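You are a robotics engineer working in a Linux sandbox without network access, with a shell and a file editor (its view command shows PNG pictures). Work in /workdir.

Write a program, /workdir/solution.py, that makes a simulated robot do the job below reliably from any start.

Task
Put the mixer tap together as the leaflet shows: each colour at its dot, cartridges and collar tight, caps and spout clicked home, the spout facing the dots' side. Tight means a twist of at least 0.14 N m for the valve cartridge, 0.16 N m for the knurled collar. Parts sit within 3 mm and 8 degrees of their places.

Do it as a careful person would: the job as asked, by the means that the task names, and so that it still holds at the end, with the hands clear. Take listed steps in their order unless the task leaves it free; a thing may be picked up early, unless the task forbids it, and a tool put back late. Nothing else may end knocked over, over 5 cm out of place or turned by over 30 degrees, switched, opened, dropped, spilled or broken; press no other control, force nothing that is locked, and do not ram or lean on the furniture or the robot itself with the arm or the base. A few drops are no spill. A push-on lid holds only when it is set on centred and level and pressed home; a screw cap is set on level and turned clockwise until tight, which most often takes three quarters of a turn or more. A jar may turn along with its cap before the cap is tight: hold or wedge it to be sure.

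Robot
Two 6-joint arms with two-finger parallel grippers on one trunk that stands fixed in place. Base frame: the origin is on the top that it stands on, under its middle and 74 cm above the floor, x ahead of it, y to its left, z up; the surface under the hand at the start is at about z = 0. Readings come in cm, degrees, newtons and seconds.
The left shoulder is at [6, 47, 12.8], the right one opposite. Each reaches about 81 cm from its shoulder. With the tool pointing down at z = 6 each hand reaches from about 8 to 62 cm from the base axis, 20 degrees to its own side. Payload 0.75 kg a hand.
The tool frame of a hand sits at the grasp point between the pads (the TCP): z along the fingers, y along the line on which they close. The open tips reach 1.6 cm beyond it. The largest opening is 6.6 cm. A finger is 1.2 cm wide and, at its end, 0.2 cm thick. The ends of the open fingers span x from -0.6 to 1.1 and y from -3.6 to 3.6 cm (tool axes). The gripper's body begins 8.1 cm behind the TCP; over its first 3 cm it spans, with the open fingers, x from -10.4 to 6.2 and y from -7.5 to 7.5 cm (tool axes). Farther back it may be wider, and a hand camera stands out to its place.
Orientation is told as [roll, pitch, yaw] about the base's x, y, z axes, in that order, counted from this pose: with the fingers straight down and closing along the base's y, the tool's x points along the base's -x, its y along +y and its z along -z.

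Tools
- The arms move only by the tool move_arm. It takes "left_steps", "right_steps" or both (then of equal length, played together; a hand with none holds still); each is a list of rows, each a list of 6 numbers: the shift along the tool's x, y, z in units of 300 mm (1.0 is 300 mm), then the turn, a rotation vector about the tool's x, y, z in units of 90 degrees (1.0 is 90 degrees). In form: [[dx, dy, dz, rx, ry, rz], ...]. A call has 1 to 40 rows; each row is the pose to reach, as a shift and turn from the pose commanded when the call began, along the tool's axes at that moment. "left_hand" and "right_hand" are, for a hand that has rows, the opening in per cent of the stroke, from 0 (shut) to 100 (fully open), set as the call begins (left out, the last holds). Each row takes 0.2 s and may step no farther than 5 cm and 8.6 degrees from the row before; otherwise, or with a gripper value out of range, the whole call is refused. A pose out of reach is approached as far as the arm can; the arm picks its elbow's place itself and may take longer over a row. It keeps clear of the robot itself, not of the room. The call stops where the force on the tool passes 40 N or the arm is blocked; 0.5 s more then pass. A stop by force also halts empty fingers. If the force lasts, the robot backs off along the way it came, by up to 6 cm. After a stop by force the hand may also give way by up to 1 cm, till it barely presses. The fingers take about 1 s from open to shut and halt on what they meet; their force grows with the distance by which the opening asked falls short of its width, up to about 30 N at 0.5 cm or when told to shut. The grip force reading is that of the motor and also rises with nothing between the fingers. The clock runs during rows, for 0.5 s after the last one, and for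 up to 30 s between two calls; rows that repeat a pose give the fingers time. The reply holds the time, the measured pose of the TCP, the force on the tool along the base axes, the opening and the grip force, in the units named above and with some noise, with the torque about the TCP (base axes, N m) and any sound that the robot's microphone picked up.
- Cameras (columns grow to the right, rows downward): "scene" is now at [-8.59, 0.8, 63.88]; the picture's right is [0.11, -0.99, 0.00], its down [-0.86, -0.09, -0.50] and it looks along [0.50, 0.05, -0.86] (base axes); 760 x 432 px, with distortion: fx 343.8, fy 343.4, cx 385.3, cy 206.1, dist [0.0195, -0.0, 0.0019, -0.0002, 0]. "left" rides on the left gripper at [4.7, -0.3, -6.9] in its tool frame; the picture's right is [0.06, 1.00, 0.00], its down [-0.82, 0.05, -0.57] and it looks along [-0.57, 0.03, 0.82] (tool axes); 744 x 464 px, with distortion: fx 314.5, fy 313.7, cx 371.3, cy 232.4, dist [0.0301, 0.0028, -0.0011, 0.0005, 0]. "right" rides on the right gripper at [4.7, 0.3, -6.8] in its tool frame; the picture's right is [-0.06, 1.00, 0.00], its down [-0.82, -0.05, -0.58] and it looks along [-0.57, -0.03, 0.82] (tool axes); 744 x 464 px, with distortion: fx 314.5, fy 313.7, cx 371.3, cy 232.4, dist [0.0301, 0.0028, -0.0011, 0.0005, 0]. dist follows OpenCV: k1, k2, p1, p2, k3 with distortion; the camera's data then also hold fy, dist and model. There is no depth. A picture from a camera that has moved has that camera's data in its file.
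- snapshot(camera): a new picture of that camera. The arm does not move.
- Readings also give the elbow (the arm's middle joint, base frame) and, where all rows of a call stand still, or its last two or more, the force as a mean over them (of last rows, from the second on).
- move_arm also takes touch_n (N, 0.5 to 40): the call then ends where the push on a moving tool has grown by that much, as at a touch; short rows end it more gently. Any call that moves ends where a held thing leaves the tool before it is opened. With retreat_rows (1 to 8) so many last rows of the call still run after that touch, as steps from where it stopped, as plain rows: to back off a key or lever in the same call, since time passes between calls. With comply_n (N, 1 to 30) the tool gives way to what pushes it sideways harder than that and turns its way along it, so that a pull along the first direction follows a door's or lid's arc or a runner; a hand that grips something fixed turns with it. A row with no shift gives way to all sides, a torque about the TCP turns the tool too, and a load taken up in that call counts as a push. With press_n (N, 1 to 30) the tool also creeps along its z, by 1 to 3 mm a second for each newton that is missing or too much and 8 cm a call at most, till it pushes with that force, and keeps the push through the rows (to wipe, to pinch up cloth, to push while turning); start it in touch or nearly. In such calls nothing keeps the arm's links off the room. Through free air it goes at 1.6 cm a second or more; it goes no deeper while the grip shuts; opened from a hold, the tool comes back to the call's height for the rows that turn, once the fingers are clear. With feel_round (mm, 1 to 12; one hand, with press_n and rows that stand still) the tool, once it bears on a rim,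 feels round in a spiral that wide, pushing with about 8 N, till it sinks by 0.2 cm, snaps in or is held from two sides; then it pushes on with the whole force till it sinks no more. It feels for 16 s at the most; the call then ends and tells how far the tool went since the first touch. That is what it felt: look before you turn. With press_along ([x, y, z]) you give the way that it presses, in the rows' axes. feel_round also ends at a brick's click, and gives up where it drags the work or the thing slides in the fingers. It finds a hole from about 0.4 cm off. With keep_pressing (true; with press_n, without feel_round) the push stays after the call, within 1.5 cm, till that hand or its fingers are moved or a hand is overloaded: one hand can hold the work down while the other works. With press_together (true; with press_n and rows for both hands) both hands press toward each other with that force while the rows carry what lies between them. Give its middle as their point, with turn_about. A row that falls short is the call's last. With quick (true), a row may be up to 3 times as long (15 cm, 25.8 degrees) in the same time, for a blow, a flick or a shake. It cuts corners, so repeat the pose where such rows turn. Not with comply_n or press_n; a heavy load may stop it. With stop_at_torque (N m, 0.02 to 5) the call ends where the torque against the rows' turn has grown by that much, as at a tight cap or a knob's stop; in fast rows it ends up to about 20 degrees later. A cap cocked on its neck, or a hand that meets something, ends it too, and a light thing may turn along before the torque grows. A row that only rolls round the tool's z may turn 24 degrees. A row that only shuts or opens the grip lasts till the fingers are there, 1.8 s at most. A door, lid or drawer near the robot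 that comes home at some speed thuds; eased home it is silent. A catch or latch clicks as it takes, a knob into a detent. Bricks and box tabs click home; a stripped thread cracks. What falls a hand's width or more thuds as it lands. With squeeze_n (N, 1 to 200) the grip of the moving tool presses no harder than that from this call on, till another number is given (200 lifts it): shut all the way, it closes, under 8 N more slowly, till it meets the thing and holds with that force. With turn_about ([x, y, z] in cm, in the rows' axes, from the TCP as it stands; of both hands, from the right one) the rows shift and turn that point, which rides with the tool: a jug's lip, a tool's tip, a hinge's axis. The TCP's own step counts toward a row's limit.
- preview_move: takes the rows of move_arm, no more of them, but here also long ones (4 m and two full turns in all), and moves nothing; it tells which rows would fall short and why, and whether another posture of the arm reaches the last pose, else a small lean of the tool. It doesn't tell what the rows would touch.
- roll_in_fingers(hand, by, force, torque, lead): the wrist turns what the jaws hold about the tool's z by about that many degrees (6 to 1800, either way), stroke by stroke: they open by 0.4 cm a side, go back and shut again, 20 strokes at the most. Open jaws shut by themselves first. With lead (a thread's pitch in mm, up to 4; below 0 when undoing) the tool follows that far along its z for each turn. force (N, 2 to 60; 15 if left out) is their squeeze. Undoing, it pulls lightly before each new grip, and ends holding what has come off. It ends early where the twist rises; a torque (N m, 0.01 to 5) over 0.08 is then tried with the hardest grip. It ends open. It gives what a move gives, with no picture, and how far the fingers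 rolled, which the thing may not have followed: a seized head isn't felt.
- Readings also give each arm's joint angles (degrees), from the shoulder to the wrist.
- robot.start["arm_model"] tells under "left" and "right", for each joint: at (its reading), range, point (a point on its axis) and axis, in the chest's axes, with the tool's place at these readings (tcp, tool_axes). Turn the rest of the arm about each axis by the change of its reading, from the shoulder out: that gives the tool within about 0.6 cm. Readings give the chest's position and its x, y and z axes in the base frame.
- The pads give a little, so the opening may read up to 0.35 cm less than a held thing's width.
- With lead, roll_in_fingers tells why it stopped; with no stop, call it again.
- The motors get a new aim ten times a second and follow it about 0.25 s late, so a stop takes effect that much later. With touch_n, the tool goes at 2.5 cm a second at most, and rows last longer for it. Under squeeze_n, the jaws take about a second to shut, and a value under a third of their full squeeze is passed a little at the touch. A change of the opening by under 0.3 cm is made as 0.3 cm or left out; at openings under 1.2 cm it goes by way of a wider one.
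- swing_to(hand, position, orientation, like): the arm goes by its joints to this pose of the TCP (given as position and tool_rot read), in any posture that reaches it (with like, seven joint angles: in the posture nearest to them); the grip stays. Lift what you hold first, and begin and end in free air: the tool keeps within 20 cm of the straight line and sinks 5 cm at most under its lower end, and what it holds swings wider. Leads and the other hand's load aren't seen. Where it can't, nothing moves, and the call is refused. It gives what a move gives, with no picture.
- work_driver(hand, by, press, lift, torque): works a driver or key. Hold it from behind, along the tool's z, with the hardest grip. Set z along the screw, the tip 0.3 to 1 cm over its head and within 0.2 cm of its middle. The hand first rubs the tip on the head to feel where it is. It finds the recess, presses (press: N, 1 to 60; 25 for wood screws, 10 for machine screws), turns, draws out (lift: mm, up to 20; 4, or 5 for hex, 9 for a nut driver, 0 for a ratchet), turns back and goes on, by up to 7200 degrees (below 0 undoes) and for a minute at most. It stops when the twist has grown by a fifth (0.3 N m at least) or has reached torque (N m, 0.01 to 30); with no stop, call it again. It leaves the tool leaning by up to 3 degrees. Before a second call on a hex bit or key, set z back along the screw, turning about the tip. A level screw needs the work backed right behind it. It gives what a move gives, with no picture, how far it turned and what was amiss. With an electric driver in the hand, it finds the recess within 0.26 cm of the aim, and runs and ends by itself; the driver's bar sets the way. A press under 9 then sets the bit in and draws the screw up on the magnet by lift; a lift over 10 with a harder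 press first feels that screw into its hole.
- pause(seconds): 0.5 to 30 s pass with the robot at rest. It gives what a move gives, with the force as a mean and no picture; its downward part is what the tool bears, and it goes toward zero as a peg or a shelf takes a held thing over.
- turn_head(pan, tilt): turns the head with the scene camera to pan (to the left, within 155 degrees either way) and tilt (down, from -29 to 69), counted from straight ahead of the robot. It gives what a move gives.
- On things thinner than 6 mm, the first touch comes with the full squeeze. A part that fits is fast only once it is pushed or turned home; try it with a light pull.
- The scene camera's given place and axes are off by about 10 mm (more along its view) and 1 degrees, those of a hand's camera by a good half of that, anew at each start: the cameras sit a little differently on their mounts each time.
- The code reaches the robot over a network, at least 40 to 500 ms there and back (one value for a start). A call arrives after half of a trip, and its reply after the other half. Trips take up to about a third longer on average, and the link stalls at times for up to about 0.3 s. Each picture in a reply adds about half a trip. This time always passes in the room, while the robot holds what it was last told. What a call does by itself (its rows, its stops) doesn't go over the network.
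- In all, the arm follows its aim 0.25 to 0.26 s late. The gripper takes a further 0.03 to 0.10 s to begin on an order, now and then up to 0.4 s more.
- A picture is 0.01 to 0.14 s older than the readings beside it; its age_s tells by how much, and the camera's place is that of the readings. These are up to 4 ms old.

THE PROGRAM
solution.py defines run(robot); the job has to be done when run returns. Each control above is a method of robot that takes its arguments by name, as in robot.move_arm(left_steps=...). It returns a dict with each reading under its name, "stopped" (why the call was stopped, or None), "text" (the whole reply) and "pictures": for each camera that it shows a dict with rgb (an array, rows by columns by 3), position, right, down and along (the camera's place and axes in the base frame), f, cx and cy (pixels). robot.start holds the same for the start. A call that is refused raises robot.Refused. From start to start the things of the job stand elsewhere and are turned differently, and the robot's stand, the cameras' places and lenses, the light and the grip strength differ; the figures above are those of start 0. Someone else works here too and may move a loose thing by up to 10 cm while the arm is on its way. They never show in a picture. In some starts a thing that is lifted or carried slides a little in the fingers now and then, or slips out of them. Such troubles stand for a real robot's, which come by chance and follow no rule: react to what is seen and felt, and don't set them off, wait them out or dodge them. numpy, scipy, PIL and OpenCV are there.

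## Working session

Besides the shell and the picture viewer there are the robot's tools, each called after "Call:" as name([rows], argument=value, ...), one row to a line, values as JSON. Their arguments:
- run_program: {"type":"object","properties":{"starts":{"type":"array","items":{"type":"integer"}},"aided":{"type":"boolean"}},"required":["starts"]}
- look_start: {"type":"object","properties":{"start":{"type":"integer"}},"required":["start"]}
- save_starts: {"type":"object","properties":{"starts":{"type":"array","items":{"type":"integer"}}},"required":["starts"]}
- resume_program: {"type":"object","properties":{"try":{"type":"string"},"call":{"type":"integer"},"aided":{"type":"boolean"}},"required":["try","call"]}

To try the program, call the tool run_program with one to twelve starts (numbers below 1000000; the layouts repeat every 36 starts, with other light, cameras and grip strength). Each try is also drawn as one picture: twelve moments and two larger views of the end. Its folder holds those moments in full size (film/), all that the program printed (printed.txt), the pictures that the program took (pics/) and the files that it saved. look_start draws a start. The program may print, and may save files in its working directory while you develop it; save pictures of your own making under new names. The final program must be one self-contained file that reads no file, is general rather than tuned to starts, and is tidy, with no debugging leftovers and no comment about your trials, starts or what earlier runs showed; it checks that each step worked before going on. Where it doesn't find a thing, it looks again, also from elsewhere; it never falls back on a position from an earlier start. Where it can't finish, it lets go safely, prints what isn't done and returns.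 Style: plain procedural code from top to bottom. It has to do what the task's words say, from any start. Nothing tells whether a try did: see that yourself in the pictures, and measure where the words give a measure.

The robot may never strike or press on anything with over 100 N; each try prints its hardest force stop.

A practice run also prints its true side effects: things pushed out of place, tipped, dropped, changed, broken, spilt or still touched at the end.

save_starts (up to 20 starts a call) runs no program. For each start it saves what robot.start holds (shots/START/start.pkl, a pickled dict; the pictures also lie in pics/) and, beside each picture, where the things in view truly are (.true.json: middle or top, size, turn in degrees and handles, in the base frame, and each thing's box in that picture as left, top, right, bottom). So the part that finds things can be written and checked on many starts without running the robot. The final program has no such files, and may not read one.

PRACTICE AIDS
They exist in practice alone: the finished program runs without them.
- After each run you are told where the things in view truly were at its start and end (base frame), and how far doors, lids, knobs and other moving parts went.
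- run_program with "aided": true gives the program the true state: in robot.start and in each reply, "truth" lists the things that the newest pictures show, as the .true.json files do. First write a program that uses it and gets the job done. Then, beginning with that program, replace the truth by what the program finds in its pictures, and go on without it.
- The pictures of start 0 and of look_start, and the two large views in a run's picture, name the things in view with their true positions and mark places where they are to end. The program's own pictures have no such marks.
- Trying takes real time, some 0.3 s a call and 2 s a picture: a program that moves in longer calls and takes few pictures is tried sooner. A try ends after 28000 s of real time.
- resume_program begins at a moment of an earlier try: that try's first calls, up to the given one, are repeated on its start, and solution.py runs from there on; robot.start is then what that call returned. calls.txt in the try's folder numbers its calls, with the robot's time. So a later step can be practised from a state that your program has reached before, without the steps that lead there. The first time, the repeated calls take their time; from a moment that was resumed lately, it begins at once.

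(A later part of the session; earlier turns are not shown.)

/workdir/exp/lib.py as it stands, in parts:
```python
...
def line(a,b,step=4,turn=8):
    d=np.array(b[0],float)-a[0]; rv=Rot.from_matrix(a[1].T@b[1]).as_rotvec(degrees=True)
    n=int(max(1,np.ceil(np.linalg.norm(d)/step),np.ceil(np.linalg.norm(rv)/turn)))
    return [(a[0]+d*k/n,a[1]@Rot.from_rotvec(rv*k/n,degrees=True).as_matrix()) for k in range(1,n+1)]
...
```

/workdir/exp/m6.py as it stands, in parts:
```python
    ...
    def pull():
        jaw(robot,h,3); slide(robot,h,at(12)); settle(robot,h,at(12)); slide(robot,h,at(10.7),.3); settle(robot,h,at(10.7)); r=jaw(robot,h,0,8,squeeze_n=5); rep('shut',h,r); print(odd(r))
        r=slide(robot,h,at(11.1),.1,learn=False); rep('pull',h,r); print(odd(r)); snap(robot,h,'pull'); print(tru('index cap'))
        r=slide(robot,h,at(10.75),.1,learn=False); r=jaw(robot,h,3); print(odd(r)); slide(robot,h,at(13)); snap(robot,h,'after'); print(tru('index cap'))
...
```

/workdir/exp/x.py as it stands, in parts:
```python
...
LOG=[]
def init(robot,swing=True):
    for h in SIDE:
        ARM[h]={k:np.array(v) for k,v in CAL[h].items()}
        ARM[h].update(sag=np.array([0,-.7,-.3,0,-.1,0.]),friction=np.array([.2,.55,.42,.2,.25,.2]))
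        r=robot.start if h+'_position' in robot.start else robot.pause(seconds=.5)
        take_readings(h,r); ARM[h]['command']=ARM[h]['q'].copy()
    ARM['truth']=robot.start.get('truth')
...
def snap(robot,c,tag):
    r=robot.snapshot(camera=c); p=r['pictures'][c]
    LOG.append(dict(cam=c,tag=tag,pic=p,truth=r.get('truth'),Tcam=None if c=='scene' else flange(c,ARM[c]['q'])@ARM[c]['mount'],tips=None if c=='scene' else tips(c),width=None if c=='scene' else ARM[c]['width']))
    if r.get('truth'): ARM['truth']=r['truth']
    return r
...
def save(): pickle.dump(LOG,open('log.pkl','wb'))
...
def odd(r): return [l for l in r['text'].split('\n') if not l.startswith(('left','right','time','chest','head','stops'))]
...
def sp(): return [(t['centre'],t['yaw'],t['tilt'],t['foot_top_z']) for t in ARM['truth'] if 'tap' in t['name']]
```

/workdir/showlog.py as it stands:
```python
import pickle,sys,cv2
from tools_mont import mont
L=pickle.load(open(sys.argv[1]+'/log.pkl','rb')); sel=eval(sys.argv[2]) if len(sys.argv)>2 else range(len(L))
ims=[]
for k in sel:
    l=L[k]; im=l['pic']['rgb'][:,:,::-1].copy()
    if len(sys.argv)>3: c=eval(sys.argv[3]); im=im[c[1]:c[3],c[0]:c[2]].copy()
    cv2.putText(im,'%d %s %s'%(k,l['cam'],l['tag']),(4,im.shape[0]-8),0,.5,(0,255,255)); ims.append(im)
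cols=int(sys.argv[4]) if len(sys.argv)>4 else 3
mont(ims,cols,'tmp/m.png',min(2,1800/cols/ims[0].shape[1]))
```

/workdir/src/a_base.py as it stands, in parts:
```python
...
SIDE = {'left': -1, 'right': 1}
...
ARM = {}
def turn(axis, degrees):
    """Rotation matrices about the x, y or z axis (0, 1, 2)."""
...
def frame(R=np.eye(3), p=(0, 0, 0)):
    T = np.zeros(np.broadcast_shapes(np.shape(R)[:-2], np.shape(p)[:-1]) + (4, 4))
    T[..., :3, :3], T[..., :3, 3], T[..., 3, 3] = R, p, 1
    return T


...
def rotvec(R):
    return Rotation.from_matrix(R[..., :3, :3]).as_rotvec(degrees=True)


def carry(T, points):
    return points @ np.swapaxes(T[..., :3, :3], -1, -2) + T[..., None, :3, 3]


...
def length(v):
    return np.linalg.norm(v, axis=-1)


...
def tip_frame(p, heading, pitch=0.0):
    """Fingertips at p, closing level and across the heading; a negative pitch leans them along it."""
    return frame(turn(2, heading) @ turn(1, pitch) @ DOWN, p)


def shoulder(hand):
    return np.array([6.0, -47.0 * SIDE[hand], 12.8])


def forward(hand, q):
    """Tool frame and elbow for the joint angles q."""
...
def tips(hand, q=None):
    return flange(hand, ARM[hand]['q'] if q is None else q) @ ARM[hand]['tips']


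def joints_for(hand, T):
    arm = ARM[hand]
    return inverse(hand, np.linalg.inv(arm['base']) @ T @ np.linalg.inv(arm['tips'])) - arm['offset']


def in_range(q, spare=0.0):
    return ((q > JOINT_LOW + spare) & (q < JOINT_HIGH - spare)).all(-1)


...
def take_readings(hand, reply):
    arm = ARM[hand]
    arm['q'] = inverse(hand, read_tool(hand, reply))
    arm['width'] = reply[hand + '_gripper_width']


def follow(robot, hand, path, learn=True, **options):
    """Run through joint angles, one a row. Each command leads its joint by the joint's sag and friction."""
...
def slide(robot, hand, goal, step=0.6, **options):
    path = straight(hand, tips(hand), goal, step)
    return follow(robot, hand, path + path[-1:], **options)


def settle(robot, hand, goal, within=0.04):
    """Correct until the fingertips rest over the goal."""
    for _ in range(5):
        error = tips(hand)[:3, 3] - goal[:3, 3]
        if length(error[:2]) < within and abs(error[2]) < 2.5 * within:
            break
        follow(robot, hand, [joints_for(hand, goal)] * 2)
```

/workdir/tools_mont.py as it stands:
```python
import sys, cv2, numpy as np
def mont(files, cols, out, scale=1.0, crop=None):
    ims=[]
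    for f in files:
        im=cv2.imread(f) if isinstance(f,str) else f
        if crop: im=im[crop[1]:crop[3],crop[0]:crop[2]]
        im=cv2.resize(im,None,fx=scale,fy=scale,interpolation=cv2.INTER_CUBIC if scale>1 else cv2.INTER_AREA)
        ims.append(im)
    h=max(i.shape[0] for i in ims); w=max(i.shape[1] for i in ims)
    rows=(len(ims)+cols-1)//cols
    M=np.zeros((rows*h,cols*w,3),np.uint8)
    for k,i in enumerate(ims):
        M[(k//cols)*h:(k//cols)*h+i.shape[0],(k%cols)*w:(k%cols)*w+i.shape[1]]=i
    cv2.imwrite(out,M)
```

Call:
resume_program(try="020_start0", call=845, aided=true)

```text
start 0: the program ran to its end; ended at 1361 s after 80 calls; force stops 0; side effects: mixer spout is still touched; picture: runs/023_start0/film.png
truly, at the start (base frame, cm): seat seal middle [18.2, 21.3, 0.4], turned 157.0 degrees; base ring middle [32.9, 22.3, 0.4], turned 90.0 degrees; valve shroud middle [44.1, -3.7, 1.7], turned -103.0 degrees; cross handle middle [23.8, 29.4, 0.8], turned 92.0 degrees; seat seal middle [26.8, -14.3, 0.4], turned -156.0 degrees; base ring middle [16.7, -35.6, 0.4], turned -61.0 degrees; valve shroud middle [13.2, -2.5, 1.7], turned 75.0 degrees; cross handle middle [11.0, -12.7, 0.8], turned 168.0 degrees; flow strainer middle [13.9, 18.3, 0.4], turned -99.0 degrees; spout bush middle [48.9, -38.7, 0.7], turned -160.0 degrees; spout seal middle [29.9, 47.1, 0.4], turned -31.0 degrees; valve cartridge middle [44.5, 16.8, 1.4], turned 87.0 degrees; index cap middle [34.5, -28.8, 0.6], turned -41.0 degrees; valve cartridge middle [52.7, 33.7, 1.4], turned -101.0 degrees; index cap middle [24.6, 4.2, 0.6], turned -70.0 degrees; knurled collar middle [31.9, 33.9, 0.9], turned -108.0 degrees
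truly, at the end (base frame, cm): base ring middle [34.5, 10.5, 4.8], turned 75.0 degrees; valve shroud middle [44.1, -3.7, 1.7], turned -103.0 degrees; cross handle middle [34.5, 10.5, 8.9], turned 90.0 degrees; seat seal middle [26.8, -14.3, 0.4], turned -156.0 degrees; base ring middle [16.7, -35.6, 0.4], turned -61.0 degrees; valve shroud middle [13.2, -2.5, 1.7], turned 75.0 degrees; cross handle middle [11.0, -12.7, 0.8], turned 168.0 degrees; spout bush middle [34.6, 3.0, 5.9], turned -151.0 degrees; spout seal middle [34.4, 3.0, 7.0], turned -31.0 degrees; valve cartridge middle [34.5, 10.5, 8.1], turned -128.0 degrees; index cap middle [34.5, -28.8, 0.6], turned -41.0 degrees; valve cartridge middle [52.7, 33.7, 1.4], turned -101.0 degrees; index cap middle [34.5, 10.5, 11.0], turned -58.0 degrees; knurled collar middle [34.5, 3.0, 7.1], turned 75.0 degrees; tap spout middle [32.7, -0.5, 15.7], turned -30.0 degrees; mixer tap leaflet middle [60.1, 1.6, 13.3], turned -96.0 degrees
[0, 0] [ 0.01 -0.    8.46] [32.6, -0.6, 16.5] 1 -> [-0.02  0.09  7.78] ([32.6, -0.6, 15.8], -30.0, 1, [7.9, 23.6]) [0.3, 2.0, 0.4]
[-0.15, 0] [-0.05  0.13  8.61] [32.5, -0.5, 16.6] 1 -> [-0.29  0.05  7.37] ([32.3, -0.5, 15.4], -30.0, 1, [7.5, 23.2]) [-0.9, -2.2, -2.0]
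[-0.3, 0] [-0.34 -0.03  8.41] [32.3, -0.6, 16.4] 1 -> [-0.28  0.08  7.68] ([32.3, -0.5, 15.7], -30.0, 2, [7.8, 23.6]) [3.4, 7.2, 0.5]
[-0.15, 0.15] [-0.15  0.19  8.61] [32.4, -0.4, 16.6] 1 -> [-0.19  0.18  7.6 ] ([32.4, -0.4, 15.6], -30.0, 1, [7.7, 23.5]) [-0.7, 0.7, 2.0]
[-0.15, -0.15] [-0.12 -0.22  8.52] [32.4, -0.8, 16.5] 1 -> [-0.25 -0.12  7.61] ([32.4, -0.7, 15.6], -30.0, 1, [7.7, 23.5]) [1.1, 1.1, 0.2]
[0, -0.15] [ 0.06 -0.1   8.53] [32.6, -0.7, 16.5] 1 -> [0.27 0.05 7.79] ([32.7, -0.6, 15.8], -30.0, 2, [7.9, 23.7]) [-0.5, -1.2, 4.3]
[0, 0.15] [0.04 0.18 8.51] [32.6, -0.4, 16.5] 1 -> [-0.18  0.19  7.56] ([32.4, -0.4, 15.6], -30.0, 1, [7.7, 23.4]) [3.1, 6.7, 1.2]
[0.15, 0] [-0.08 -0.    8.22] [32.5, -0.6, 16.2] 1 -> [0.09 0.23 7.72] ([32.6, -0.5, 15.7], -30.0, 1, [7.8, 23.5]) [4.1, 7.7, 1.3]
[-0.3, 0.15] [-0.25  0.09  8.48] [32.3, -0.6, 16.5] 2 -> [-0.21  0.24  7.48] ([32.3, -0.5, 15.5], -30.0, 1, [7.6, 23.3]) [-0.3, -0.4, -0.5]
[-0.3, -0.15] [-0.23 -0.1   8.57] [32.3, -0.7, 16.5] 1 -> [-0.47 -0.1   7.13] ([32.2, -0.6, 15.2], -30.0, 1, [7.2, 23.1]) [0.9, 2.8, 1.7]
[0, 0] [-0.02 -0.03  8.47] [32.7, -0.5, 16.5] 2 -> [0.01 0.07 7.7 ] ([32.7, -0.5, 15.7], -30.0, 2, [7.7, 23.7]) [3.9, 6.2, 3.1]
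```

```bash
cd /workdir; cat runs/023_start0/printed.txt;  python showlog.py runs/023_start0 'range(22)' '(320,160,410,260)' 8
```

```text
[0, 0] [ 0.01 -0.    8.46] [32.6, -0.6, 16.5] 1 -> [-0.02  0.09  7.78] ([32.6, -0.6, 15.8], -30.0, 1, [7.9, 23.6]) [0.3, 2.0, 0.4]
[-0.15, 0] [-0.05  0.13  8.61] [32.5, -0.5, 16.6] 1 -> [-0.29  0.05  7.37] ([32.3, -0.5, 15.4], -30.0, 1, [7.5, 23.2]) [-0.9, -2.2, -2.0]
[-0.3, 0] [-0.34 -0.03  8.41] [32.3, -0.6, 16.4] 1 -> [-0.28  0.08  7.68] ([32.3, -0.5, 15.7], -30.0, 2, [7.8, 23.6]) [3.4, 7.2, 0.5]
[-0.15, 0.15] [-0.15  0.19  8.61] [32.4, -0.4, 16.6] 1 -> [-0.19  0.18  7.6 ] ([32.4, -0.4, 15.6], -30.0, 1, [7.7, 23.5]) [-0.7, 0.7, 2.0]
[-0.15, -0.15] [-0.12 -0.22  8.52] [32.4, -0.8, 16.5] 1 -> [-0.25 -0.12  7.61] ([32.4, -0.7, 15.6], -30.0, 1, [7.7, 23.5]) [1.1, 1.1, 0.2]
[0, -0.15] [ 0.06 -0.1   8.53] [32.6, -0.7, 16.5] 1 -> [0.27 0.05 7.79] ([32.7, -0.6, 15.8], -30.0, 2, [7.9, 23.7]) [-0.5, -1.2, 4.3]
[0, 0.15] [0.04 0.18 8.51] [32.6, -0.4, 16.5] 1 -> [-0.18  0.19  7.56] ([32.4, -0.4, 15.6], -30.0, 1, [7.7, 23.4]) [3.1, 6.7, 1.2]
[0.15, 0] [-0.08 -0.    8.22] [32.5, -0.6, 16.2] 1 -> [0.09 0.23 7.72] ([32.6, -0.5, 15.7], -30.0, 1, [7.8, 23.5]) [4.1, 7.7, 1.3]
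[-0.3, 0.15] [-0.25  0.09  8.48] [32.3, -0.6, 16.5] 2 -> [-0.21  0.24  7.48] ([32.3, -0.5, 15.5], -30.0, 1, [7.6, 23.3]) [-0.3, -0.4, -0.5]
[-0.3, -0.15] [-0.23 -0.1   8.57] [32.3, -0.7, 16.5] 1 -> [-0.47 -0.1   7.13] ([32.2, -0.6, 15.2], -30.0, 1, [7.2, 23.1]) [0.9, 2.8, 1.7]
[0, 0] [-0.02 -0.03  8.47] [32.7, -0.5, 16.5] 2 -> [0.01 0.07 7.7 ] ([32.7, -0.5, 15.7], -30.0, 2, [7.7, 23.7]) [3.9, 6.2, 3.1]
```

View /workdir/tmp/m.png

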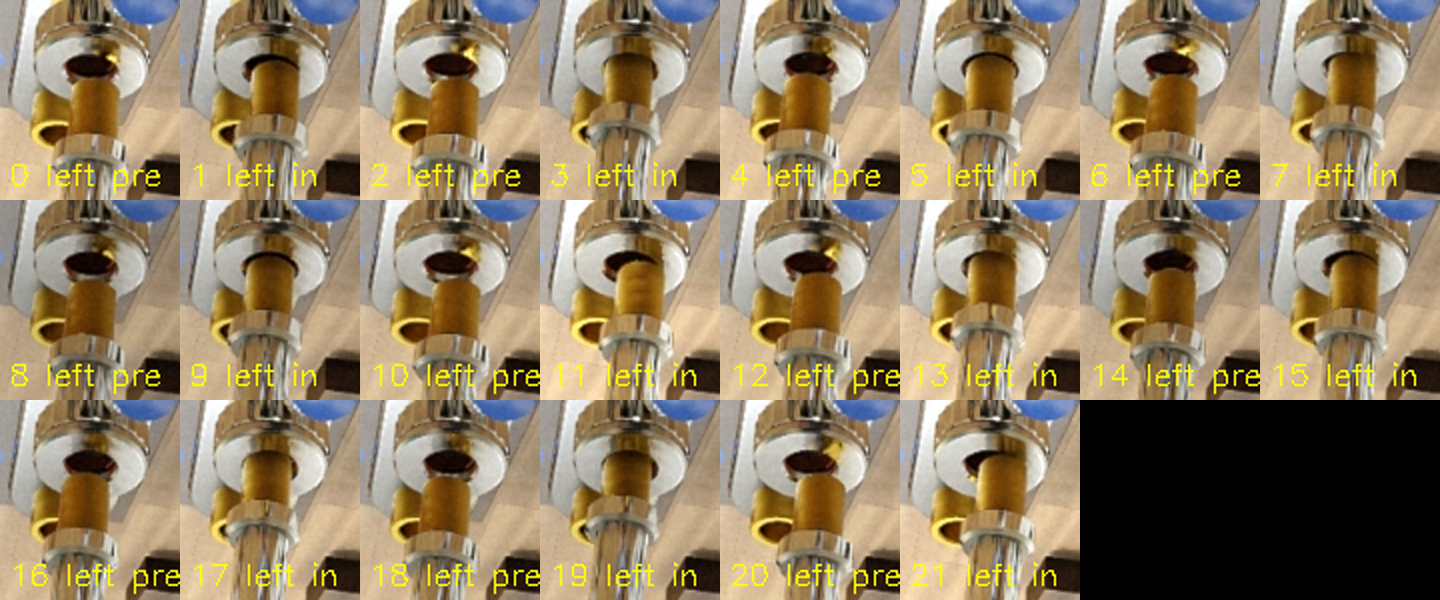

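```bash
cd /workdir; cat > exp/m10.py <<'E'
def run(robot):
    init(robot); h='right'
    for a in SIDE: ARM[a]['tips']=ARM[a]['tips']@frame(p=[0,0,-.07])
    X=np.array([[.8504,.0047,-.5261,3.8835],[.0039,-1,-.0026,.1057],[-.5261,.0002,-.8504,14.221],[0,0,0,1]])
    G=lambda z,a=-120:frame(turn(2,a),[34.2,3.04,z])@np.linalg.inv(X)
    foot=lambda:(tips(h)@X)[:3,3]-[34.2,3.04,0]
    slide(robot,h,G(9.7),learn=False); slide(robot,h,G(8.5),.3); settle(robot,h,G(8.5))
    r=slide(robot,h,G(5.7),.2,learn=False); snap(robot,'left','in'); print(foot(),sp()[0],r[h+'_ft_force'])
    for a in (-135,-150):
        r=follow(robot,h,[joints_for(h,G(5.7,b)) for b in np.linspace(a+12,a,5)],learn=False); snap(robot,'left','sw'); print(a,foot(),sp()[0],r[h+'_ft_force'],ARM[h]['q'])
    for z in np.arange(5.2,2.5,-.4):
        r=slide(robot,h,G(z,-150),.2,learn=False); snap(robot,'left','z'); print(z,foot(),sp()[0],r[h+'_ft_force'],odd(r))
        if odd(r): break
    r=slide(robot,h,G(5.5,-150),.3,learn=False);snap(robot,'left','z'); print(foot(),sp()[0],r[h+'_ft_force'],odd(r))
    for a in (-165,-180):
        r=follow(robot,h,[joints_for(h,G(5.5,b)) for b in np.linspace(a+12,a,5)],learn=False); snap(robot,'left','sw'); print(a,foot(),sp()[0],r[h+'_ft_force'],r[h+'_wrist_torque'],ARM[h]['q'],odd(r))
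    r=slide(robot,h,G(6.5,-180),.3,learn=False);snap(robot,'left','pull'); print(foot(),sp()[0],r[h+'_ft_force'],odd(r))
    save()
E
cat src/a_base.py exp/cal0.py exp/x.py exp/m10.py > solution.py
```

```text
(no output)
```

Call:
resume_program(try="020_start0", call=845, aided=true)

```text
start 0: the program ran to its end; ended at 1300 s after 35 calls; force stops 0; side effects: mixer spout is still touched; picture: runs/024_start0/film.png
truly, at the start (base frame, cm): seat seal middle [18.2, 21.3, 0.4], turned 157.0 degrees; base ring middle [32.9, 22.3, 0.4], turned 90.0 degrees; valve shroud middle [44.1, -3.7, 1.7], turned -103.0 degrees; cross handle middle [23.8, 29.4, 0.8], turned 92.0 degrees; seat seal middle [26.8, -14.3, 0.4], turned -156.0 degrees; base ring middle [16.7, -35.6, 0.4], turned -61.0 degrees; valve shroud middle [13.2, -2.5, 1.7], turned 75.0 degrees; cross handle middle [11.0, -12.7, 0.8], turned 168.0 degrees; flow strainer middle [13.9, 18.3, 0.4], turned -99.0 degrees; spout bush middle [48.9, -38.7, 0.7], turned -160.0 degrees; spout seal middle [29.9, 47.1, 0.4], turned -31.0 degrees; valve cartridge middle [44.5, 16.8, 1.4], turned 87.0 degrees; index cap middle [34.5, -28.8, 0.6], turned -41.0 degrees; valve cartridge middle [52.7, 33.7, 1.4], turned -101.0 degrees; index cap middle [24.6, 4.2, 0.6], turned -70.0 degrees; knurled collar middle [31.9, 33.9, 0.9], turned -108.0 degrees
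truly, at the end (base frame, cm): base ring middle [34.5, 10.5, 4.8], turned 75.0 degrees; valve shroud middle [44.1, -3.7, 1.7], turned -103.0 degrees; cross handle middle [34.5, 10.5, 8.9], turned 90.0 degrees; seat seal middle [26.8, -14.3, 0.4], turned -156.0 degrees; base ring middle [16.7, -35.6, 0.4], turned -61.0 degrees; valve shroud middle [13.2, -2.5, 1.7], turned 75.0 degrees; cross handle middle [11.0, -12.7, 0.8], turned 168.0 degrees; valve cartridge middle [34.5, 10.5, 8.1], turned -128.0 degrees; index cap middle [34.5, -28.8, 0.6], turned -41.0 degrees; valve cartridge middle [52.7, 33.7, 1.4], turned -101.0 degrees; index cap middle [34.5, 10.5, 11.0], turned -58.0 degrees; knurled collar middle [34.5, 3.0, 7.1], turned 75.0 degrees; tap spout middle [30.3, 3.0, 15.1], turned -89.0 degrees; mixer tap leaflet middle [60.1, 1.6, 13.3], turned -96.0 degrees
[-0.04  0.01  6.01] ([32.4, -0.6, 14.0], -30.0, 1, [6.1, 21.9]) [-0.2, 0.4, 0.9]
-135 [-0.03  0.14  6.14] ([31.5, 0.1, 14.1], -45.0, 1, [6.3, 22.0]) [-3.6, -5.4, -4.5] [ 65.76  13.63  80.15 -12.43  56.61  23.56]
-150 [-0.01  0.25  6.13] ([30.9, 0.9, 14.1], -60.0, 1, [6.3, 22.0]) [-1.7, -7.7, -4.2] [ 70.18  17.66  74.28 -21.63  64.01  44.2 ]
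5.2 [-0.05  0.24  5.68] ([30.9, 0.9, 13.7], -60.0, 1, [5.8, 21.5]) [0.4, 1.0, 0.7] []
4.8 [0.04 0.28 5.28] ([30.9, 1.0, 13.3], -59.0, 1, [5.4, 21.2]) [0.6, 3.0, 6.2] []
4.3999999999999995 [0.04 0.47 5.28] ([30.9, 1.0, 13.3], -59.0, 2, [5.3, 21.2]) [-0.5, 2.1, 9.6] []
3.999999999999999 [0.06 0.67 5.29] ([30.8, 1.1, 13.2], -60.0, 2, [5.3, 21.2]) [-1.0, 3.7, 11.8] []
3.5999999999999988 [-0.09  0.8   5.24] ([30.8, 1.1, 13.2], -60.0, 3, [5.2, 21.2]) [-2.6, -2.4, 10.2] []
3.1999999999999984 [-0.1   1.13  5.23] ([30.7, 1.2, 13.2], -60.0, 4, [5.1, 21.2]) [-3.3, -0.8, 11.9] []
2.799999999999998 [0.55 0.68 5.23] ([31.0, 1.0, 13.2], -60.0, 0, [5.4, 21.1]) [-4.9, -8.2, 14.4] ['heard: snap']
[0.21 0.09 5.07] ([31.0, 1.0, 13.2], -60.0, 0, [5.4, 21.1]) [1.7, -3.0, -10.6] []
-165 [0.18 0.1  5.83] ([30.5, 1.9, 14.0], -74.0, 1, [6.1, 21.8]) [-1.8, -8.7, -4.7] [0.11, 0.05, 0.04] [ 73.27  24.3   64.54 -27.4   74.69  60.62] ['heard: pop']
-180 [0.16 0.16 5.85] ([30.4, 3.0, 14.0], -89.0, 0, [6.2, 21.8]) [-1.2, -11.1, -5.0] [0.04, 0.06, 0.07] [ 75.21  34.07  48.25 -30.46  88.62  71.97] []
[0.2  0.21 6.9 ] ([30.3, 3.0, 15.1], -89.0, 0, [7.2, 22.9]) [-1.9, -10.2, -5.5] []
```

```bash
cd /workdir
python - <<'E'
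import pickle,json,glob,numpy as np
np.set_printoptions(precision=1,suppress=True,linewidth=200)
for s in range(20):
    T={}
    for f in glob.glob(f'shots/{s}/pics/*.true.json'):
        d=json.load(open(f)); d=d if isinstance(d,list) else d.get('things',d)
        for t in d: T[(t['name'],tuple(t['centre']))]=t
    P=[t for t in T.values() if 'leaflet' not in t['name'] and 'tap spout' not in t['name']]
    d=np.array([[np.hypot(t['centre'][0]-6,t['centre'][1]-y) for y in(47,-47)] for t in P]).min(1)
    C=np.array([t['centre'][:2] for t in P]); D=np.linalg.norm(C[:,None]-C,axis=2)+np.eye(len(C))*99
    print(s,len(P),'reach',d.min().round(1),d.max().round(1),P[d.argmax()]['name'],'pole',np.hypot(*C.T).min().round(1),'nn',D.min().round(1),[(t['name'][:8],t['centre'],t['yaw'],t.get('tilt')) for t in T.values() if 'tap' in t['name']],[(t['centre'],t['tilt']) for t in P if 'cart' in t['name']],[t['name'] for t in P if t['tilt']>5 and 'cart' not in t['name']])
E
cat fing.py
```

```text
0 16 reach 15.6 57.7 valve shroud pole 13.4 nn 5.2 [] [([44.5, 16.8, 1.4], 90), ([52.7, 33.7, 1.4], 90)] []
1 16 reach 21.8 50.3 valve cartridge pole 13.0 nn 7.2 [] [([39.9, 9.8, 1.4], 90), ([34.5, 18.4, 1.4], 90)] []
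2 16 reach 16.9 58.8 valve shroud pole 12.8 nn 4.7 [] [([49.1, 28.8, 1.4], 90), ([55.0, 41.1, 1.4], 90)] []
3 16 reach 16.3 53.4 flow strainer pole 21.7 nn 6.6 [] [([48.5, 21.5, 1.4], 90), ([39.3, 40.9, 1.4], 90)] []
4 16 reach 12.8 54.3 seat seal pole 11.3 nn 8.8 [] [([25.5, 41.9, 1.4], 90), ([49.3, 53.8, 1.4], 90)] []
5 16 reach 17.9 59.3 spout seal pole 16.3 nn 8.7 [] [([49.4, 31.9, 1.4], 90), ([40.0, 59.6, 1.4], 90)] []
6 16 reach 16.7 56.4 valve shroud pole 13.9 nn 6.9 [] [([36.9, 24.1, 1.4], 90), ([50.0, 34.0, 1.4], 90)] []
7 16 reach 14.9 56.9 base ring pole 15.4 nn 7.5 [] [([44.2, 9.9, 1.4], 90), ([44.5, 31.3, 1.3], 90)] []
8 16 reach 15.1 59.9 flow strainer pole 22.5 nn 7.1 [] [([49.0, 18.3, 1.4], 90), ([49.4, 27.9, 1.4], 90)] []
9 16 reach 23.4 53.2 base ring pole 14.6 nn 4.5 [] [([43.6, 12.3, 1.4], 90), ([53.3, 30.4, 1.4], 90)] []
10 16 reach 20.8 61.6 flow strainer pole 13.6 nn 5.0 [] [([48.7, 27.8, 1.4], 90), ([48.2, 42.1, 1.4], 90)] []
11 16 reach 14.4 53.3 valve shroud pole 19.1 nn 6.2 [] [([41.0, 13.8, 1.4], 90), ([50.7, 23.0, 1.4], 90)] []
12 16 reach 18.6 55.1 spout seal pole 10.9 nn 4.1 [] [([39.7, 8.0, 1.4], 90), ([48.9, 33.0, 1.4], 90)] []
13 16 reach 23.2 61.4 flow strainer pole 9.0 nn 6.6 [] [([43.2, 11.9, 1.4], 90), ([49.0, 29.7, 1.4], 90)] []
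14 16 reach 12.3 55.6 seat seal pole 8.2 nn 6.7 [] [([39.3, 15.8, 1.4], 90), ([24.1, 26.6, 1.4], 90)] []
15 16 reach 16.3 57.5 base ring pole 12.5 nn 7.1 [] [([39.5, 23.6, 2.9], 0), ([49.8, 24.8, 1.4], 90)] []
16 16 reach 22.9 62.9 flow strainer pole 14.1 nn 7.0 [] [([49.2, 17.3, 1.4], 90), ([48.8, 33.1, 1.4], 90)] []
17 16 reach 23.1 53.7 spout seal pole 10.9 nn 7.5 [] [([37.7, 23.3, 1.4], 90), ([28.8, 50.4, 1.4], 90)] []
18 16 reach 16.2 58.0 valve cartridge pole 18.9 nn 7.1 [] [([59.9, 25.5, 1.4], 90), ([50.4, 38.4, 1.4], 90)] []
19 16 reach 23.9 62.0 seat seal pole 13.2 nn 4.4 [] [([39.7, 23.1, 1.4], 90), ([40.8, 32.4, 1.4], 90)] []
from meas import *
def lines(g,w):
    out=[]
    for s in(-1,1):
        m=np.array([1,s,1]); o=np.array([0,s*w/2,0]); A,B,C,Dd,E,F=g.reshape(6,3)
        for a,b in((A,B),(C,Dd),(E,F)): out.append(np.linspace(a*m+o,b*m+o,30))
    return out
data=[]
for s in (0,1,7):
    D=pickle.load(open(f'runs/006_start{s}/cal.pkl','rb'))
    for h in SG:
        L=[l for l in D['log'] if l['cam']==h]; op=[l for l in L if l['rd'][h+'_gripper_width']>6.5]
        mean=np.mean([np.log(l['pic']['rgb'].mean(2)+20) for l in op],0).astype(np.float32)
        ims=[(mean,6.6)]+[(np.log(l['pic']['rgb'].mean(2)+20).astype(np.float32),l['rd'][h+'_gripper_width']) for l in L if l['tag'] in('w70','w40','w15')]
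        M=np.linalg.inv(L[0]['Ttool'])@L[0]['Tcam']
        data.append(dict(pic=L[0]['pic'],M=M,ims=ims))
# tips from dark mask
def tips(im):
    m=(im<np.log(95)).astype(np.uint8); m[:120]=0; m=cv2.morphologyEx(m,cv2.MORPH_OPEN,np.ones((3,3)))
    n,lab=cv2.connectedComponents(m); out=[]
    for x,s in((5,1),(738,-1)):
        k=np.bincount(lab[230:,x][lab[230:,x]>0]).argmax(); v,u=np.nonzero(lab==k); i=np.argmin(v-s*.6*u); out.append((u[i],v[i]))
    return np.array(out,float)
if __name__=='__main__':
  for d in data:
    t=tips(d['ims'][0][0]); r=np.c_[und(d['pic'],t),[1,1]]@d['M'][:3,:3].T; P=d['M'][:3,3]+r*((1.6-d['M'][2,3])/r[:,2])[:,None]; print(t.ravel(),P.ravel())
  d=data[0]; ims=[]
  for im,w in d['ims'][:3:2]:
    im=cv2.cvtColor(np.clip((im-3.3)*110,0,255).astype(np.uint8),cv2.COLOR_GRAY2BGR)
    for x in range(0,744,50):
        for y in range(0,464,50): cv2.circle(im,(x,y),1,(0,0,255),-1)
    ims.append(im)
  mont(ims,2,'tmp/m2.png',1.2)
```

```bash
cd /workdir; cat > exp/m11.py <<'E'
MOV=[]
def mv(robot,h,path,tag):
    c0=ARM[h]['command'].copy(); q0=ARM[h]['q'].copy()
    at=c0; poses=[forward(h,c0)[0]]
    for q in path:
        goal=forward(h,q)[0]; rows=int(max(length(goal[:3,3]-poses[-1][:3,3])/4.4,length(rotvec(goal@np.linalg.inv(poses[-1])))/7.5))+1
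        poses+=[forward(h,at+(q-at)*(k+1)/rows)[0] for k in range(rows)]; at=q
    for first in range(0,len(poses)-1,40):
        steps=np.linalg.inv(poses[first])@np.array(poses[first+1:first+41])
        r=robot.move_arm(**{h+'_steps':np.c_[steps[:,:3,3]/30,rotvec(steps)/90].tolist()})
    take_readings(h,r); ARM[h]['command']=at
    if r['stopped'] or 'out of reach' in r['text']: print('STOP',tag,odd(r)); ARM[h]['command']=ARM[h]['q'].copy()
    MOV.append(dict(h=h,tag=tag,c0=c0,q0=q0,c=at,q=ARM[h]['q'].copy(),path=np.array(path),F=r[h+'_ft_force'],M=r[h+'_wrist_torque'],t=r['time_s'],ja=r[h+'_joint angles']))
def go(robot,h,b,tag):
    a=ARM[h]['command']; n=int(np.abs(b-a).max()/6)+2; mv(robot,h,list(np.linspace(a,b,n)[1:])+[b],tag)
def safe(h,qs):
    T,E=forward(h,qs); P=carry(T,np.array([[0,3.5,1.6],[0,-3.5,1.6],[6.2,0,-7.3],[-11,0,-9.5],[-11,0,-15],[0,7.7,-7.3],[0,-7.7,-7.3],[0,0,-20]]))
    return (P[...,2]>np.where((P[...,0]>31)&(P[...,1]<0),18,11)).all() and (P[...,1]<53).all() and (E[...,1]<52).all() and (length(P[...,:2])>9).all() and ((P[...,2]>30)|(P[...,0]<36+.78*P[...,2])).all() and in_range(qs,3).all()
def run(robot):
    for h in SIDE:
        ARM[h]=dict(base=np.eye(4),offset=np.zeros(6),tips=frame(p=[.38,0,1.6]),mount=np.eye(4)); take_readings(h,robot.start); ARM[h]['command']=ARM[h]['q'].copy()
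    rng=np.random.default_rng(1)
    def pose(h,r,az,z,head,pitch):
        s=SIDE[h]; return joints_for(h,tip_frame(shoulder(h)*[1,1,0]+turn(2,s*az)[:,0]*r+[0,0,z],s*(az+head),pitch))
    def shot(c,tag):
        r=robot.snapshot(camera=c); LOG.append(dict(cam=c,tag=tag,pic=r['pictures'][c],truth=r.get('truth'),q=None if c=='scene' else ARM[c]['q'].copy(),width=None if c=='scene' else ARM[c]['width']))
    for h in SIDE: go(robot,h,pose(h,22,8,24,0,0),'park')
    shot('scene','p')
    V=[(17,10,20,0,0),(17,50,20,20,0),(17,90,20,0,0),(30,75,20,-30,0),(32,55,20,0,10),(32,30,20,-20,0),(32,8,20,0,0),(45,8,22,0,0),(45,30,22,10,0),(45,55,22,-20,0),(40,55,18,-100,-10),(33,50,16,100,20),(30,35,16,60,-35),(30,45,16,-70,30)]
    for h in SIDE:
        for v in V:
            q=pose(h,*v)
            if not safe(h,np.linspace(ARM[h]['command'],q,15)): print('unsafe',h,v); continue
            go(robot,h,q,'big'); shot(h,'p')
        n=0
        while n<18:
            q=pose(h,rng.uniform(22,52),rng.uniform(20,75),rng.uniform(12,20),rng.uniform(-150,150),rng.choice([-45,-30,0,20,45]))
            if safe(h,np.linspace(ARM[h]['command'],q,15)) and safe(h,np.linspace(pose(h,22,8,24,0,0),q,15)): go(robot,h,q,'big'); shot(h,'t'); n+=1
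        go(robot,h,pose(h,22,8,24,0,0),'park')
    for h in SIDE:
        for v in ((28,45,20,0,0),(48,55,20,0,0)):
            q0=pose(h,*v); go(robot,h,q0,'big')
            for k in range(24):
                d=rng.normal(size=6)*[.15,.4,1,2][k%4]; c=ARM[h]['command']; b=c+d-.15*(c-q0)
                if k%8==5: mv(robot,h,[c]*2,'hold')
                mv(robot,h,list(np.linspace(c,b,[2,5][k//4%2])[1:])+[b],'small')
        go(robot,h,pose(h,22,8,24,0,0),'park')
    pickle.dump(dict(log=LOG,mov=MOV,start=robot.start),open('log.pkl','wb'))
E
cat src/a_base.py exp/cal0.py exp/x.py exp/m11.py > solution.py
```

```text
(no output)
```

Call:
run_program(starts=[0,10,13,16], aided=true)

```text
start 0: the program ran to its end; ended at 510 s after 238 calls; force stops 0; side effects: none; picture: runs/025_start0/film.png
truly, at the start (base frame, cm): seat seal middle [18.2, 21.3, 0.4], turned 157.0 degrees; base ring middle [32.9, 22.3, 0.4], turned 90.0 degrees; valve shroud middle [44.1, -3.7, 1.7], turned -103.0 degrees; cross handle middle [23.8, 29.4, 0.8], turned 92.0 degrees; seat seal middle [26.8, -14.3, 0.4], turned -156.0 degrees; base ring middle [16.7, -35.6, 0.4], turned -61.0 degrees; valve shroud middle [13.2, -2.5, 1.7], turned 75.0 degrees; cross handle middle [11.0, -12.7, 0.8], turned 168.0 degrees; flow strainer middle [13.9, 18.3, 0.4], turned -99.0 degrees; spout bush middle [48.9, -38.7, 0.7], turned -160.0 degrees; spout seal middle [29.9, 47.1, 0.4], turned -31.0 degrees; valve cartridge middle [44.5, 16.8, 1.4], turned 87.0 degrees; index cap middle [34.5, -28.8, 0.6], turned -41.0 degrees; valve cartridge middle [52.7, 33.7, 1.4], turned -101.0 degrees; index cap middle [24.6, 4.2, 0.6], turned -70.0 degrees; knurled collar middle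 [31.9, 33.9, 0.9], turned -108.0 degrees
truly, at the end (base frame, cm): seat seal middle [18.2, 21.3, 0.4], turned 157.0 degrees; base ring middle [32.9, 22.3, 0.4], turned 90.0 degrees; valve shroud middle [44.1, -3.7, 1.7], turned -103.0 degrees; cross handle middle [23.8, 29.4, 0.8], turned 92.0 degrees; seat seal middle [26.8, -14.3, 0.4], turned -156.0 degrees; base ring middle [16.7, -35.6, 0.4], turned -61.0 degrees; valve shroud middle [13.2, -2.5, 1.7], turned 75.0 degrees; cross handle middle [11.0, -12.7, 0.8], turned 168.0 degrees; flow strainer middle [13.9, 18.3, 0.4], turned -99.0 degrees; spout bush middle [48.9, -38.7, 0.7], turned -160.0 degrees; spout seal middle [29.9, 47.1, 0.4], turned -31.0 degrees; valve cartridge middle [44.5, 16.8, 1.4], turned 87.0 degrees; index cap middle [34.5, -28.8, 0.6], turned -41.0 degrees; valve cartridge middle [52.7, 33.7, 1.4], turned -101.0 degrees; index cap middle [24.6, 4.2, 0.6], turned -70.0 degrees; knurled collar middle [31.9, 33.9, 0.9], turned -108.0 degrees
unsafe left (17, 50, 20, 20, 0)
unsafe left (17, 90, 20, 0, 0)
STOP big []
unsafe right (33, 50, 16, 100, 20)
unsafe right (30, 35, 16, 60, -35)
unsafe right (30, 45, 16, -70, 30)
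STOP big []
STOP big []

start 10: the program ran to its end; ended at 505 s after 238 calls; force stops 0; side effects: none; picture: runs/025_start10/film.png
truly, at the start (base frame, cm): seat seal middle [44.0, 4.6, 0.4], turned -106.0 degrees; base ring middle [25.4, 16.5, 0.4], turned 70.0 degrees; valve shroud middle [10.2, 9.0, 1.7], turned 98.0 degrees; cross handle middle [22.8, 34.8, 0.8], turned 157.0 degrees; seat seal middle [17.1, -11.9, 0.4], turned -167.0 degrees; base ring middle [21.9, -5.9, 0.4], turned -67.0 degrees; valve shroud middle [37.5, -14.5, 1.7], turned -76.0 degrees; cross handle middle [33.5, -24.7, 0.8], turned -93.0 degrees; flow strainer middle [48.5, 2.4, 0.4], turned 149.0 degrees; spout bush middle [21.5, -16.9, 0.7], turned -99.0 degrees; spout seal middle [31.2, 50.8, 0.4], turned 162.0 degrees; valve cartridge middle [48.7, 27.8, 1.4], turned -110.0 degrees; index cap middle [15.7, -18.6, 0.6], turned 78.0 degrees; valve cartridge middle [48.2, 42.1, 1.4], turned -58.0 degrees; index cap middle [19.7, 24.2, 0.6], turned -169.0 degrees; knurled collar middle [38.7, 39.9, 0.9], turned 106.0 degrees
truly, at the end (base frame, cm): seat seal middle [44.0, 4.6, 0.4], turned -106.0 degrees; base ring middle [25.4, 16.5, 0.4], turned 70.0 degrees; valve shroud middle [10.2, 9.0, 1.7], turned 98.0 degrees; cross handle middle [22.8, 34.8, 0.8], turned 157.0 degrees; seat seal middle [17.1, -11.9, 0.4], turned -167.0 degrees; base ring middle [21.9, -5.9, 0.4], turned -67.0 degrees; valve shroud middle [37.5, -14.5, 1.7], turned -76.0 degrees; cross handle middle [33.5, -24.7, 0.8], turned -93.0 degrees; flow strainer middle [48.5, 2.4, 0.4], turned 149.0 degrees; spout bush middle [21.5, -16.9, 0.7], turned -99.0 degrees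; spout seal middle [31.2, 50.8, 0.4], turned 162.0 degrees; valve cartridge middle [48.7, 27.8, 1.4], turned -110.0 degrees; index cap middle [15.7, -18.6, 0.6], turned 78.0 degrees; valve cartridge middle [48.2, 42.1, 1.4], turned -58.0 degrees; index cap middle [19.7, 24.2, 0.6], turned -169.0 degrees; knurled collar middle [38.7, 39.9, 0.9], turned 106.0 degrees
unsafe left (17, 50, 20, 20, 0)
unsafe left (17, 90, 20, 0, 0)
STOP big []
unsafe right (33, 50, 16, 100, 20)
unsafe right (30, 35, 16, 60, -35)
unsafe right (30, 45, 16, -70, 30)
STOP big []
STOP big []

start 13: the program ran to its end; ended at 428 s after 238 calls; force stops 0; side effects: none; picture: runs/025_start13/film.png
truly, at the start (base frame, cm): seat seal middle [25.9, 16.7, 0.4], turned 111.0 degrees; base ring middle [29.4, 40.7, 0.4], turned -95.0 degrees; valve shroud middle [37.6, 45.6, 1.7], turned -164.0 degrees; cross handle middle [33.2, 15.8, 0.8], turned -90.0 degrees; seat seal middle [14.0, -18.9, 0.4], turned 41.0 degrees; base ring middle [24.0, -13.5, 0.4], turned 64.0 degrees; valve shroud middle [45.6, -39.7, 1.7], turned -127.0 degrees; cross handle middle [21.5, -29.8, 0.8], turned -15.0 degrees; flow strainer middle [45.6, -0.1, 0.4], turned -88.0 degrees; spout bush middle [22.0, -20.1, 0.7], turned 53.0 degrees; spout seal middle [8.9, 1.4, 0.4], turned 139.0 degrees; valve cartridge middle [43.2, 11.9, 1.4], turned 44.0 degrees; index cap middle [39.7, -34.3, 0.6], turned 50.0 degrees; valve cartridge middle [49.0, 29.7, 1.4], turned -113.0 degrees; index cap middle [14.8, 4.4, 0.6], turned 178.0 degrees; knurled collar middle [37.7, 26.3, 0.9], turned 31.0 degrees
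truly, at the end (base frame, cm): seat seal middle [25.9, 16.7, 0.4], turned 111.0 degrees; base ring middle [29.4, 40.7, 0.4], turned -95.0 degrees; valve shroud middle [37.6, 45.6, 1.7], turned -164.0 degrees; cross handle middle [33.2, 15.8, 0.8], turned -90.0 degrees; seat seal middle [14.0, -18.9, 0.4], turned 41.0 degrees; base ring middle [24.0, -13.5, 0.4], turned 64.0 degrees; valve shroud middle [45.6, -39.7, 1.7], turned -127.0 degrees; cross handle middle [21.5, -29.8, 0.8], turned -15.0 degrees; flow strainer middle [45.6, -0.1, 0.4], turned -88.0 degrees; spout bush middle [22.0, -20.1, 0.7], turned 53.0 degrees; spout seal middle [8.9, 1.4, 0.4], turned 139.0 degrees; valve cartridge middle [43.2, 11.9, 1.4], turned 44.0 degrees; index cap middle [39.7, -34.3, 0.6], turned 50.0 degrees; valve cartridge middle [49.0, 29.7, 1.4], turned -113.0 degrees; index cap middle [14.8, 4.4, 0.6], turned 178.0 degrees; knurled collar middle [37.7, 26.3, 0.9], turned 31.0 degrees
unsafe left (17, 50, 20, 20, 0)
unsafe left (17, 90, 20, 0, 0)
STOP big []
unsafe right (33, 50, 16, 100, 20)
unsafe right (30, 35, 16, 60, -35)
unsafe right (30, 45, 16, -70, 30)
STOP big []
STOP big []

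start 16: the program ran to its end; ended at 440 s after 238 calls; force stops 0; side effects: none; picture: runs/025_start16/film.png
truly, at the start (base frame, cm): seat seal middle [12.8, 5.8, 0.4], turned 114.0 degrees; base ring middle [41.2, 16.6, 0.4], turned -171.0 degrees; valve shroud middle [19.6, 11.9, 1.7], turned 63.0 degrees; cross handle middle [23.2, 31.9, 0.8], turned -169.0 degrees; seat seal middle [18.7, -4.6, 0.4], turned -80.0 degrees; base ring middle [15.5, -12.0, 0.4], turned 62.0 degrees; valve shroud middle [20.6, 2.1, 1.7], turned 124.0 degrees; cross handle middle [26.1, -10.1, 0.8], turned -91.0 degrees; flow strainer middle [49.2, 1.3, 0.4], turned 135.0 degrees; spout bush middle [43.6, -35.8, 0.7], turned -42.0 degrees; spout seal middle [47.3, 40.9, 0.4], turned 127.0 degrees; valve cartridge middle [49.2, 17.3, 1.4], turned 133.0 degrees; index cap middle [25.5, -19.5, 0.6], turned 112.0 degrees; valve cartridge middle [48.8, 33.1, 1.4], turned 0.0 degrees; index cap middle [10.8, 17.7, 0.6], turned -98.0 degrees; knurled collar middle [31.4, 23.0, 0.9], turned -50.0 degrees
truly, at the end (base frame, cm): seat seal middle [12.8, 5.8, 0.4], turned 114.0 degrees; base ring middle [41.2, 16.6, 0.4], turned -171.0 degrees; valve shroud middle [19.6, 11.9, 1.7], turned 63.0 degrees; cross handle middle [23.2, 31.9, 0.8], turned -169.0 degrees; seat seal middle [18.7, -4.6, 0.4], turned -80.0 degrees; base ring middle [15.5, -12.0, 0.4], turned 62.0 degrees; valve shroud middle [20.6, 2.1, 1.7], turned 124.0 degrees; cross handle middle [26.1, -10.1, 0.8], turned -91.0 degrees; flow strainer middle [49.2, 1.3, 0.4], turned 135.0 degrees; spout bush middle [43.6, -35.8, 0.7], turned -42.0 degrees; spout seal middle [47.3, 40.9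, 0.4], turned 127.0 degrees; valve cartridge middle [49.2, 17.3, 1.4], turned 133.0 degrees; index cap middle [25.5, -19.5, 0.6], turned 112.0 degrees; valve cartridge middle [48.8, 33.1, 1.4], turned 0.0 degrees; index cap middle [10.8, 17.7, 0.6], turned -98.0 degrees; knurled collar middle [31.4, 23.0, 0.9], turned -50.0 degrees
unsafe left (17, 50, 20, 20, 0)
unsafe left (17, 90, 20, 0, 0)
STOP big []
unsafe right (33, 50, 16, 100, 20)
unsafe right (30, 35, 16, 60, -35)
unsafe right (30, 45, 16, -70, 30)
STOP big []
STOP big []
```

```bash
cd /workdir; ls -la --time-style=full-iso runs/025_*/log.pkl runs/025_*/film.png | awk '{print $7,$9}'; cat > fr.py <<'E'
import pickle,sys
exec(open('src/a_base.py').read())
np.set_printoptions(precision=2,suppress=True,linewidth=200)
import PIL.Image
def jac(h,q):
    A=forward(h,q)[0]; B=forward(h,q+np.eye(6)*1e-3)[0]
    return np.c_[(B[:,:3,3]-A[:3,3])/100,np.radians(rotvec(B@np.linalg.inv(A)))].T/np.radians(1e-3)
if __name__=='__main__':
  im=np.full((4*2*110,6*290,3),255,np.uint8)
  for n,s in enumerate((0,10,13,16)):
    D=pickle.load(open(f'runs/025_start{s}/log.pkl','rb'))
    for m,h in enumerate(SIDE):
        M=[x for x in D['mov'] if x['h']==h and abs(x['c']-x['q']).max()<3]
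        lag=np.array([x['c']-x['q'] for x in M]); tau=np.array([jac(h,x['q']).T@np.r_[x['F'],x['M']] for x in M]); dq=np.array([x['q']-x['q0'] for x in M])
        K=[np.polyfit(lag[:,j],tau[:,j],1) for j in range(6)]
        print(s,h,'K',np.array([k[0] for k in K]),'zero',np.array([-k[1]/k[0] for k in K]),'res',np.array([np.std(tau[:,j]-np.polyval(K[j],lag[:,j])) for j in range(6)]))
        for j in range(6):
            ox,oy=j*290+145,(2*n+m)*110+55; cv2.line(im,(ox-140,oy),(ox+140,oy),(200,200,200)); cv2.line(im,(ox,oy-50),(ox,oy+50),(200,200,200))
            for x,a,b in zip(M,dq[:,j],lag[:,j]): cv2.circle(im,(int(ox+30*np.arcsinh(a*3)/1.3),int(oy-(b+(.6 if j==1 else 0))*55)),2,{'small':(255,0,0),'hold':(0,160,0)}.get(x['tag'],(0,0,255)),-1)
  cv2.imwrite('tmp/m.png',im)
E
python fr.py
```

```text
00:00:00.000000000 runs/025_start0/film.png
03:11:50.823534195 runs/025_start0/log.pkl
00:00:00.000000000 runs/025_start10/film.png
03:11:41.883534596 runs/025_start10/log.pkl
00:00:00.000000000 runs/025_start13/film.png
03:11:18.079535665 runs/025_start13/log.pkl
00:00:00.000000000 runs/025_start16/film.png
03:11:27.055535262 runs/025_start16/log.pkl
0 left K [-0.05 -0.19 -2.54 -0.05  0.45 -0.02] zero [ 0.56  1.22 -0.02 -0.07  0.2  -0.  ] res [0.26 0.52 0.96 0.12 0.87 0.02]
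0 right K [-0.14 -0.22 -2.17 -0.08 -0.38 -0.01] zero [-0.22  0.16  0.09 -0.29 -0.2   0.55] res [0.24 0.51 0.98 0.13 0.9  0.02]
10 left K [-0.07 -0.11 -1.03 -0.09  0.37 -0.01] zero [ 0.13  1.36 -0.16 -0.27  0.65  0.18] res [0.23 0.5  1.2  0.12 0.9  0.02]
10 right K [-0.08 -0.1  -1.26 -0.1  -0.18 -0.02] zero [ 0.06  1.6   0.19 -0.1   0.64  0.21] res [0.24 0.64 1.31 0.11 0.97 0.02]
13 left K [-0.08 -0.18 -2.51 -0.16  0.55 -0.02] zero [ 0.32  1.64 -0.21 -0.18  0.25  0.26] res [0.28 0.55 1.02 0.14 0.98 0.03]
13 right K [-0.14 -0.31 -2.21 -0.12 -0.28 -0.01] zero [-0.13  0.36 -0.19 -0.52 -0.14  0.85] res [0.29 0.67 1.09 0.14 0.95 0.02]
16 left K [-0.06 -0.09 -2.08 -0.13  0.23 -0.01] zero [-0.12  1.81 -0.14 -0.2   0.65 -0.09] res [0.27 0.52 1.05 0.14 0.86 0.02]
16 right K [-0.04 -0.01 -2.04 -0.07  0.29 -0.  ] zero [-1.25  6.25 -0.07 -0.38 -0.16  3.55] res [0.24 0.54 1.06 0.12 0.95 0.02]
```

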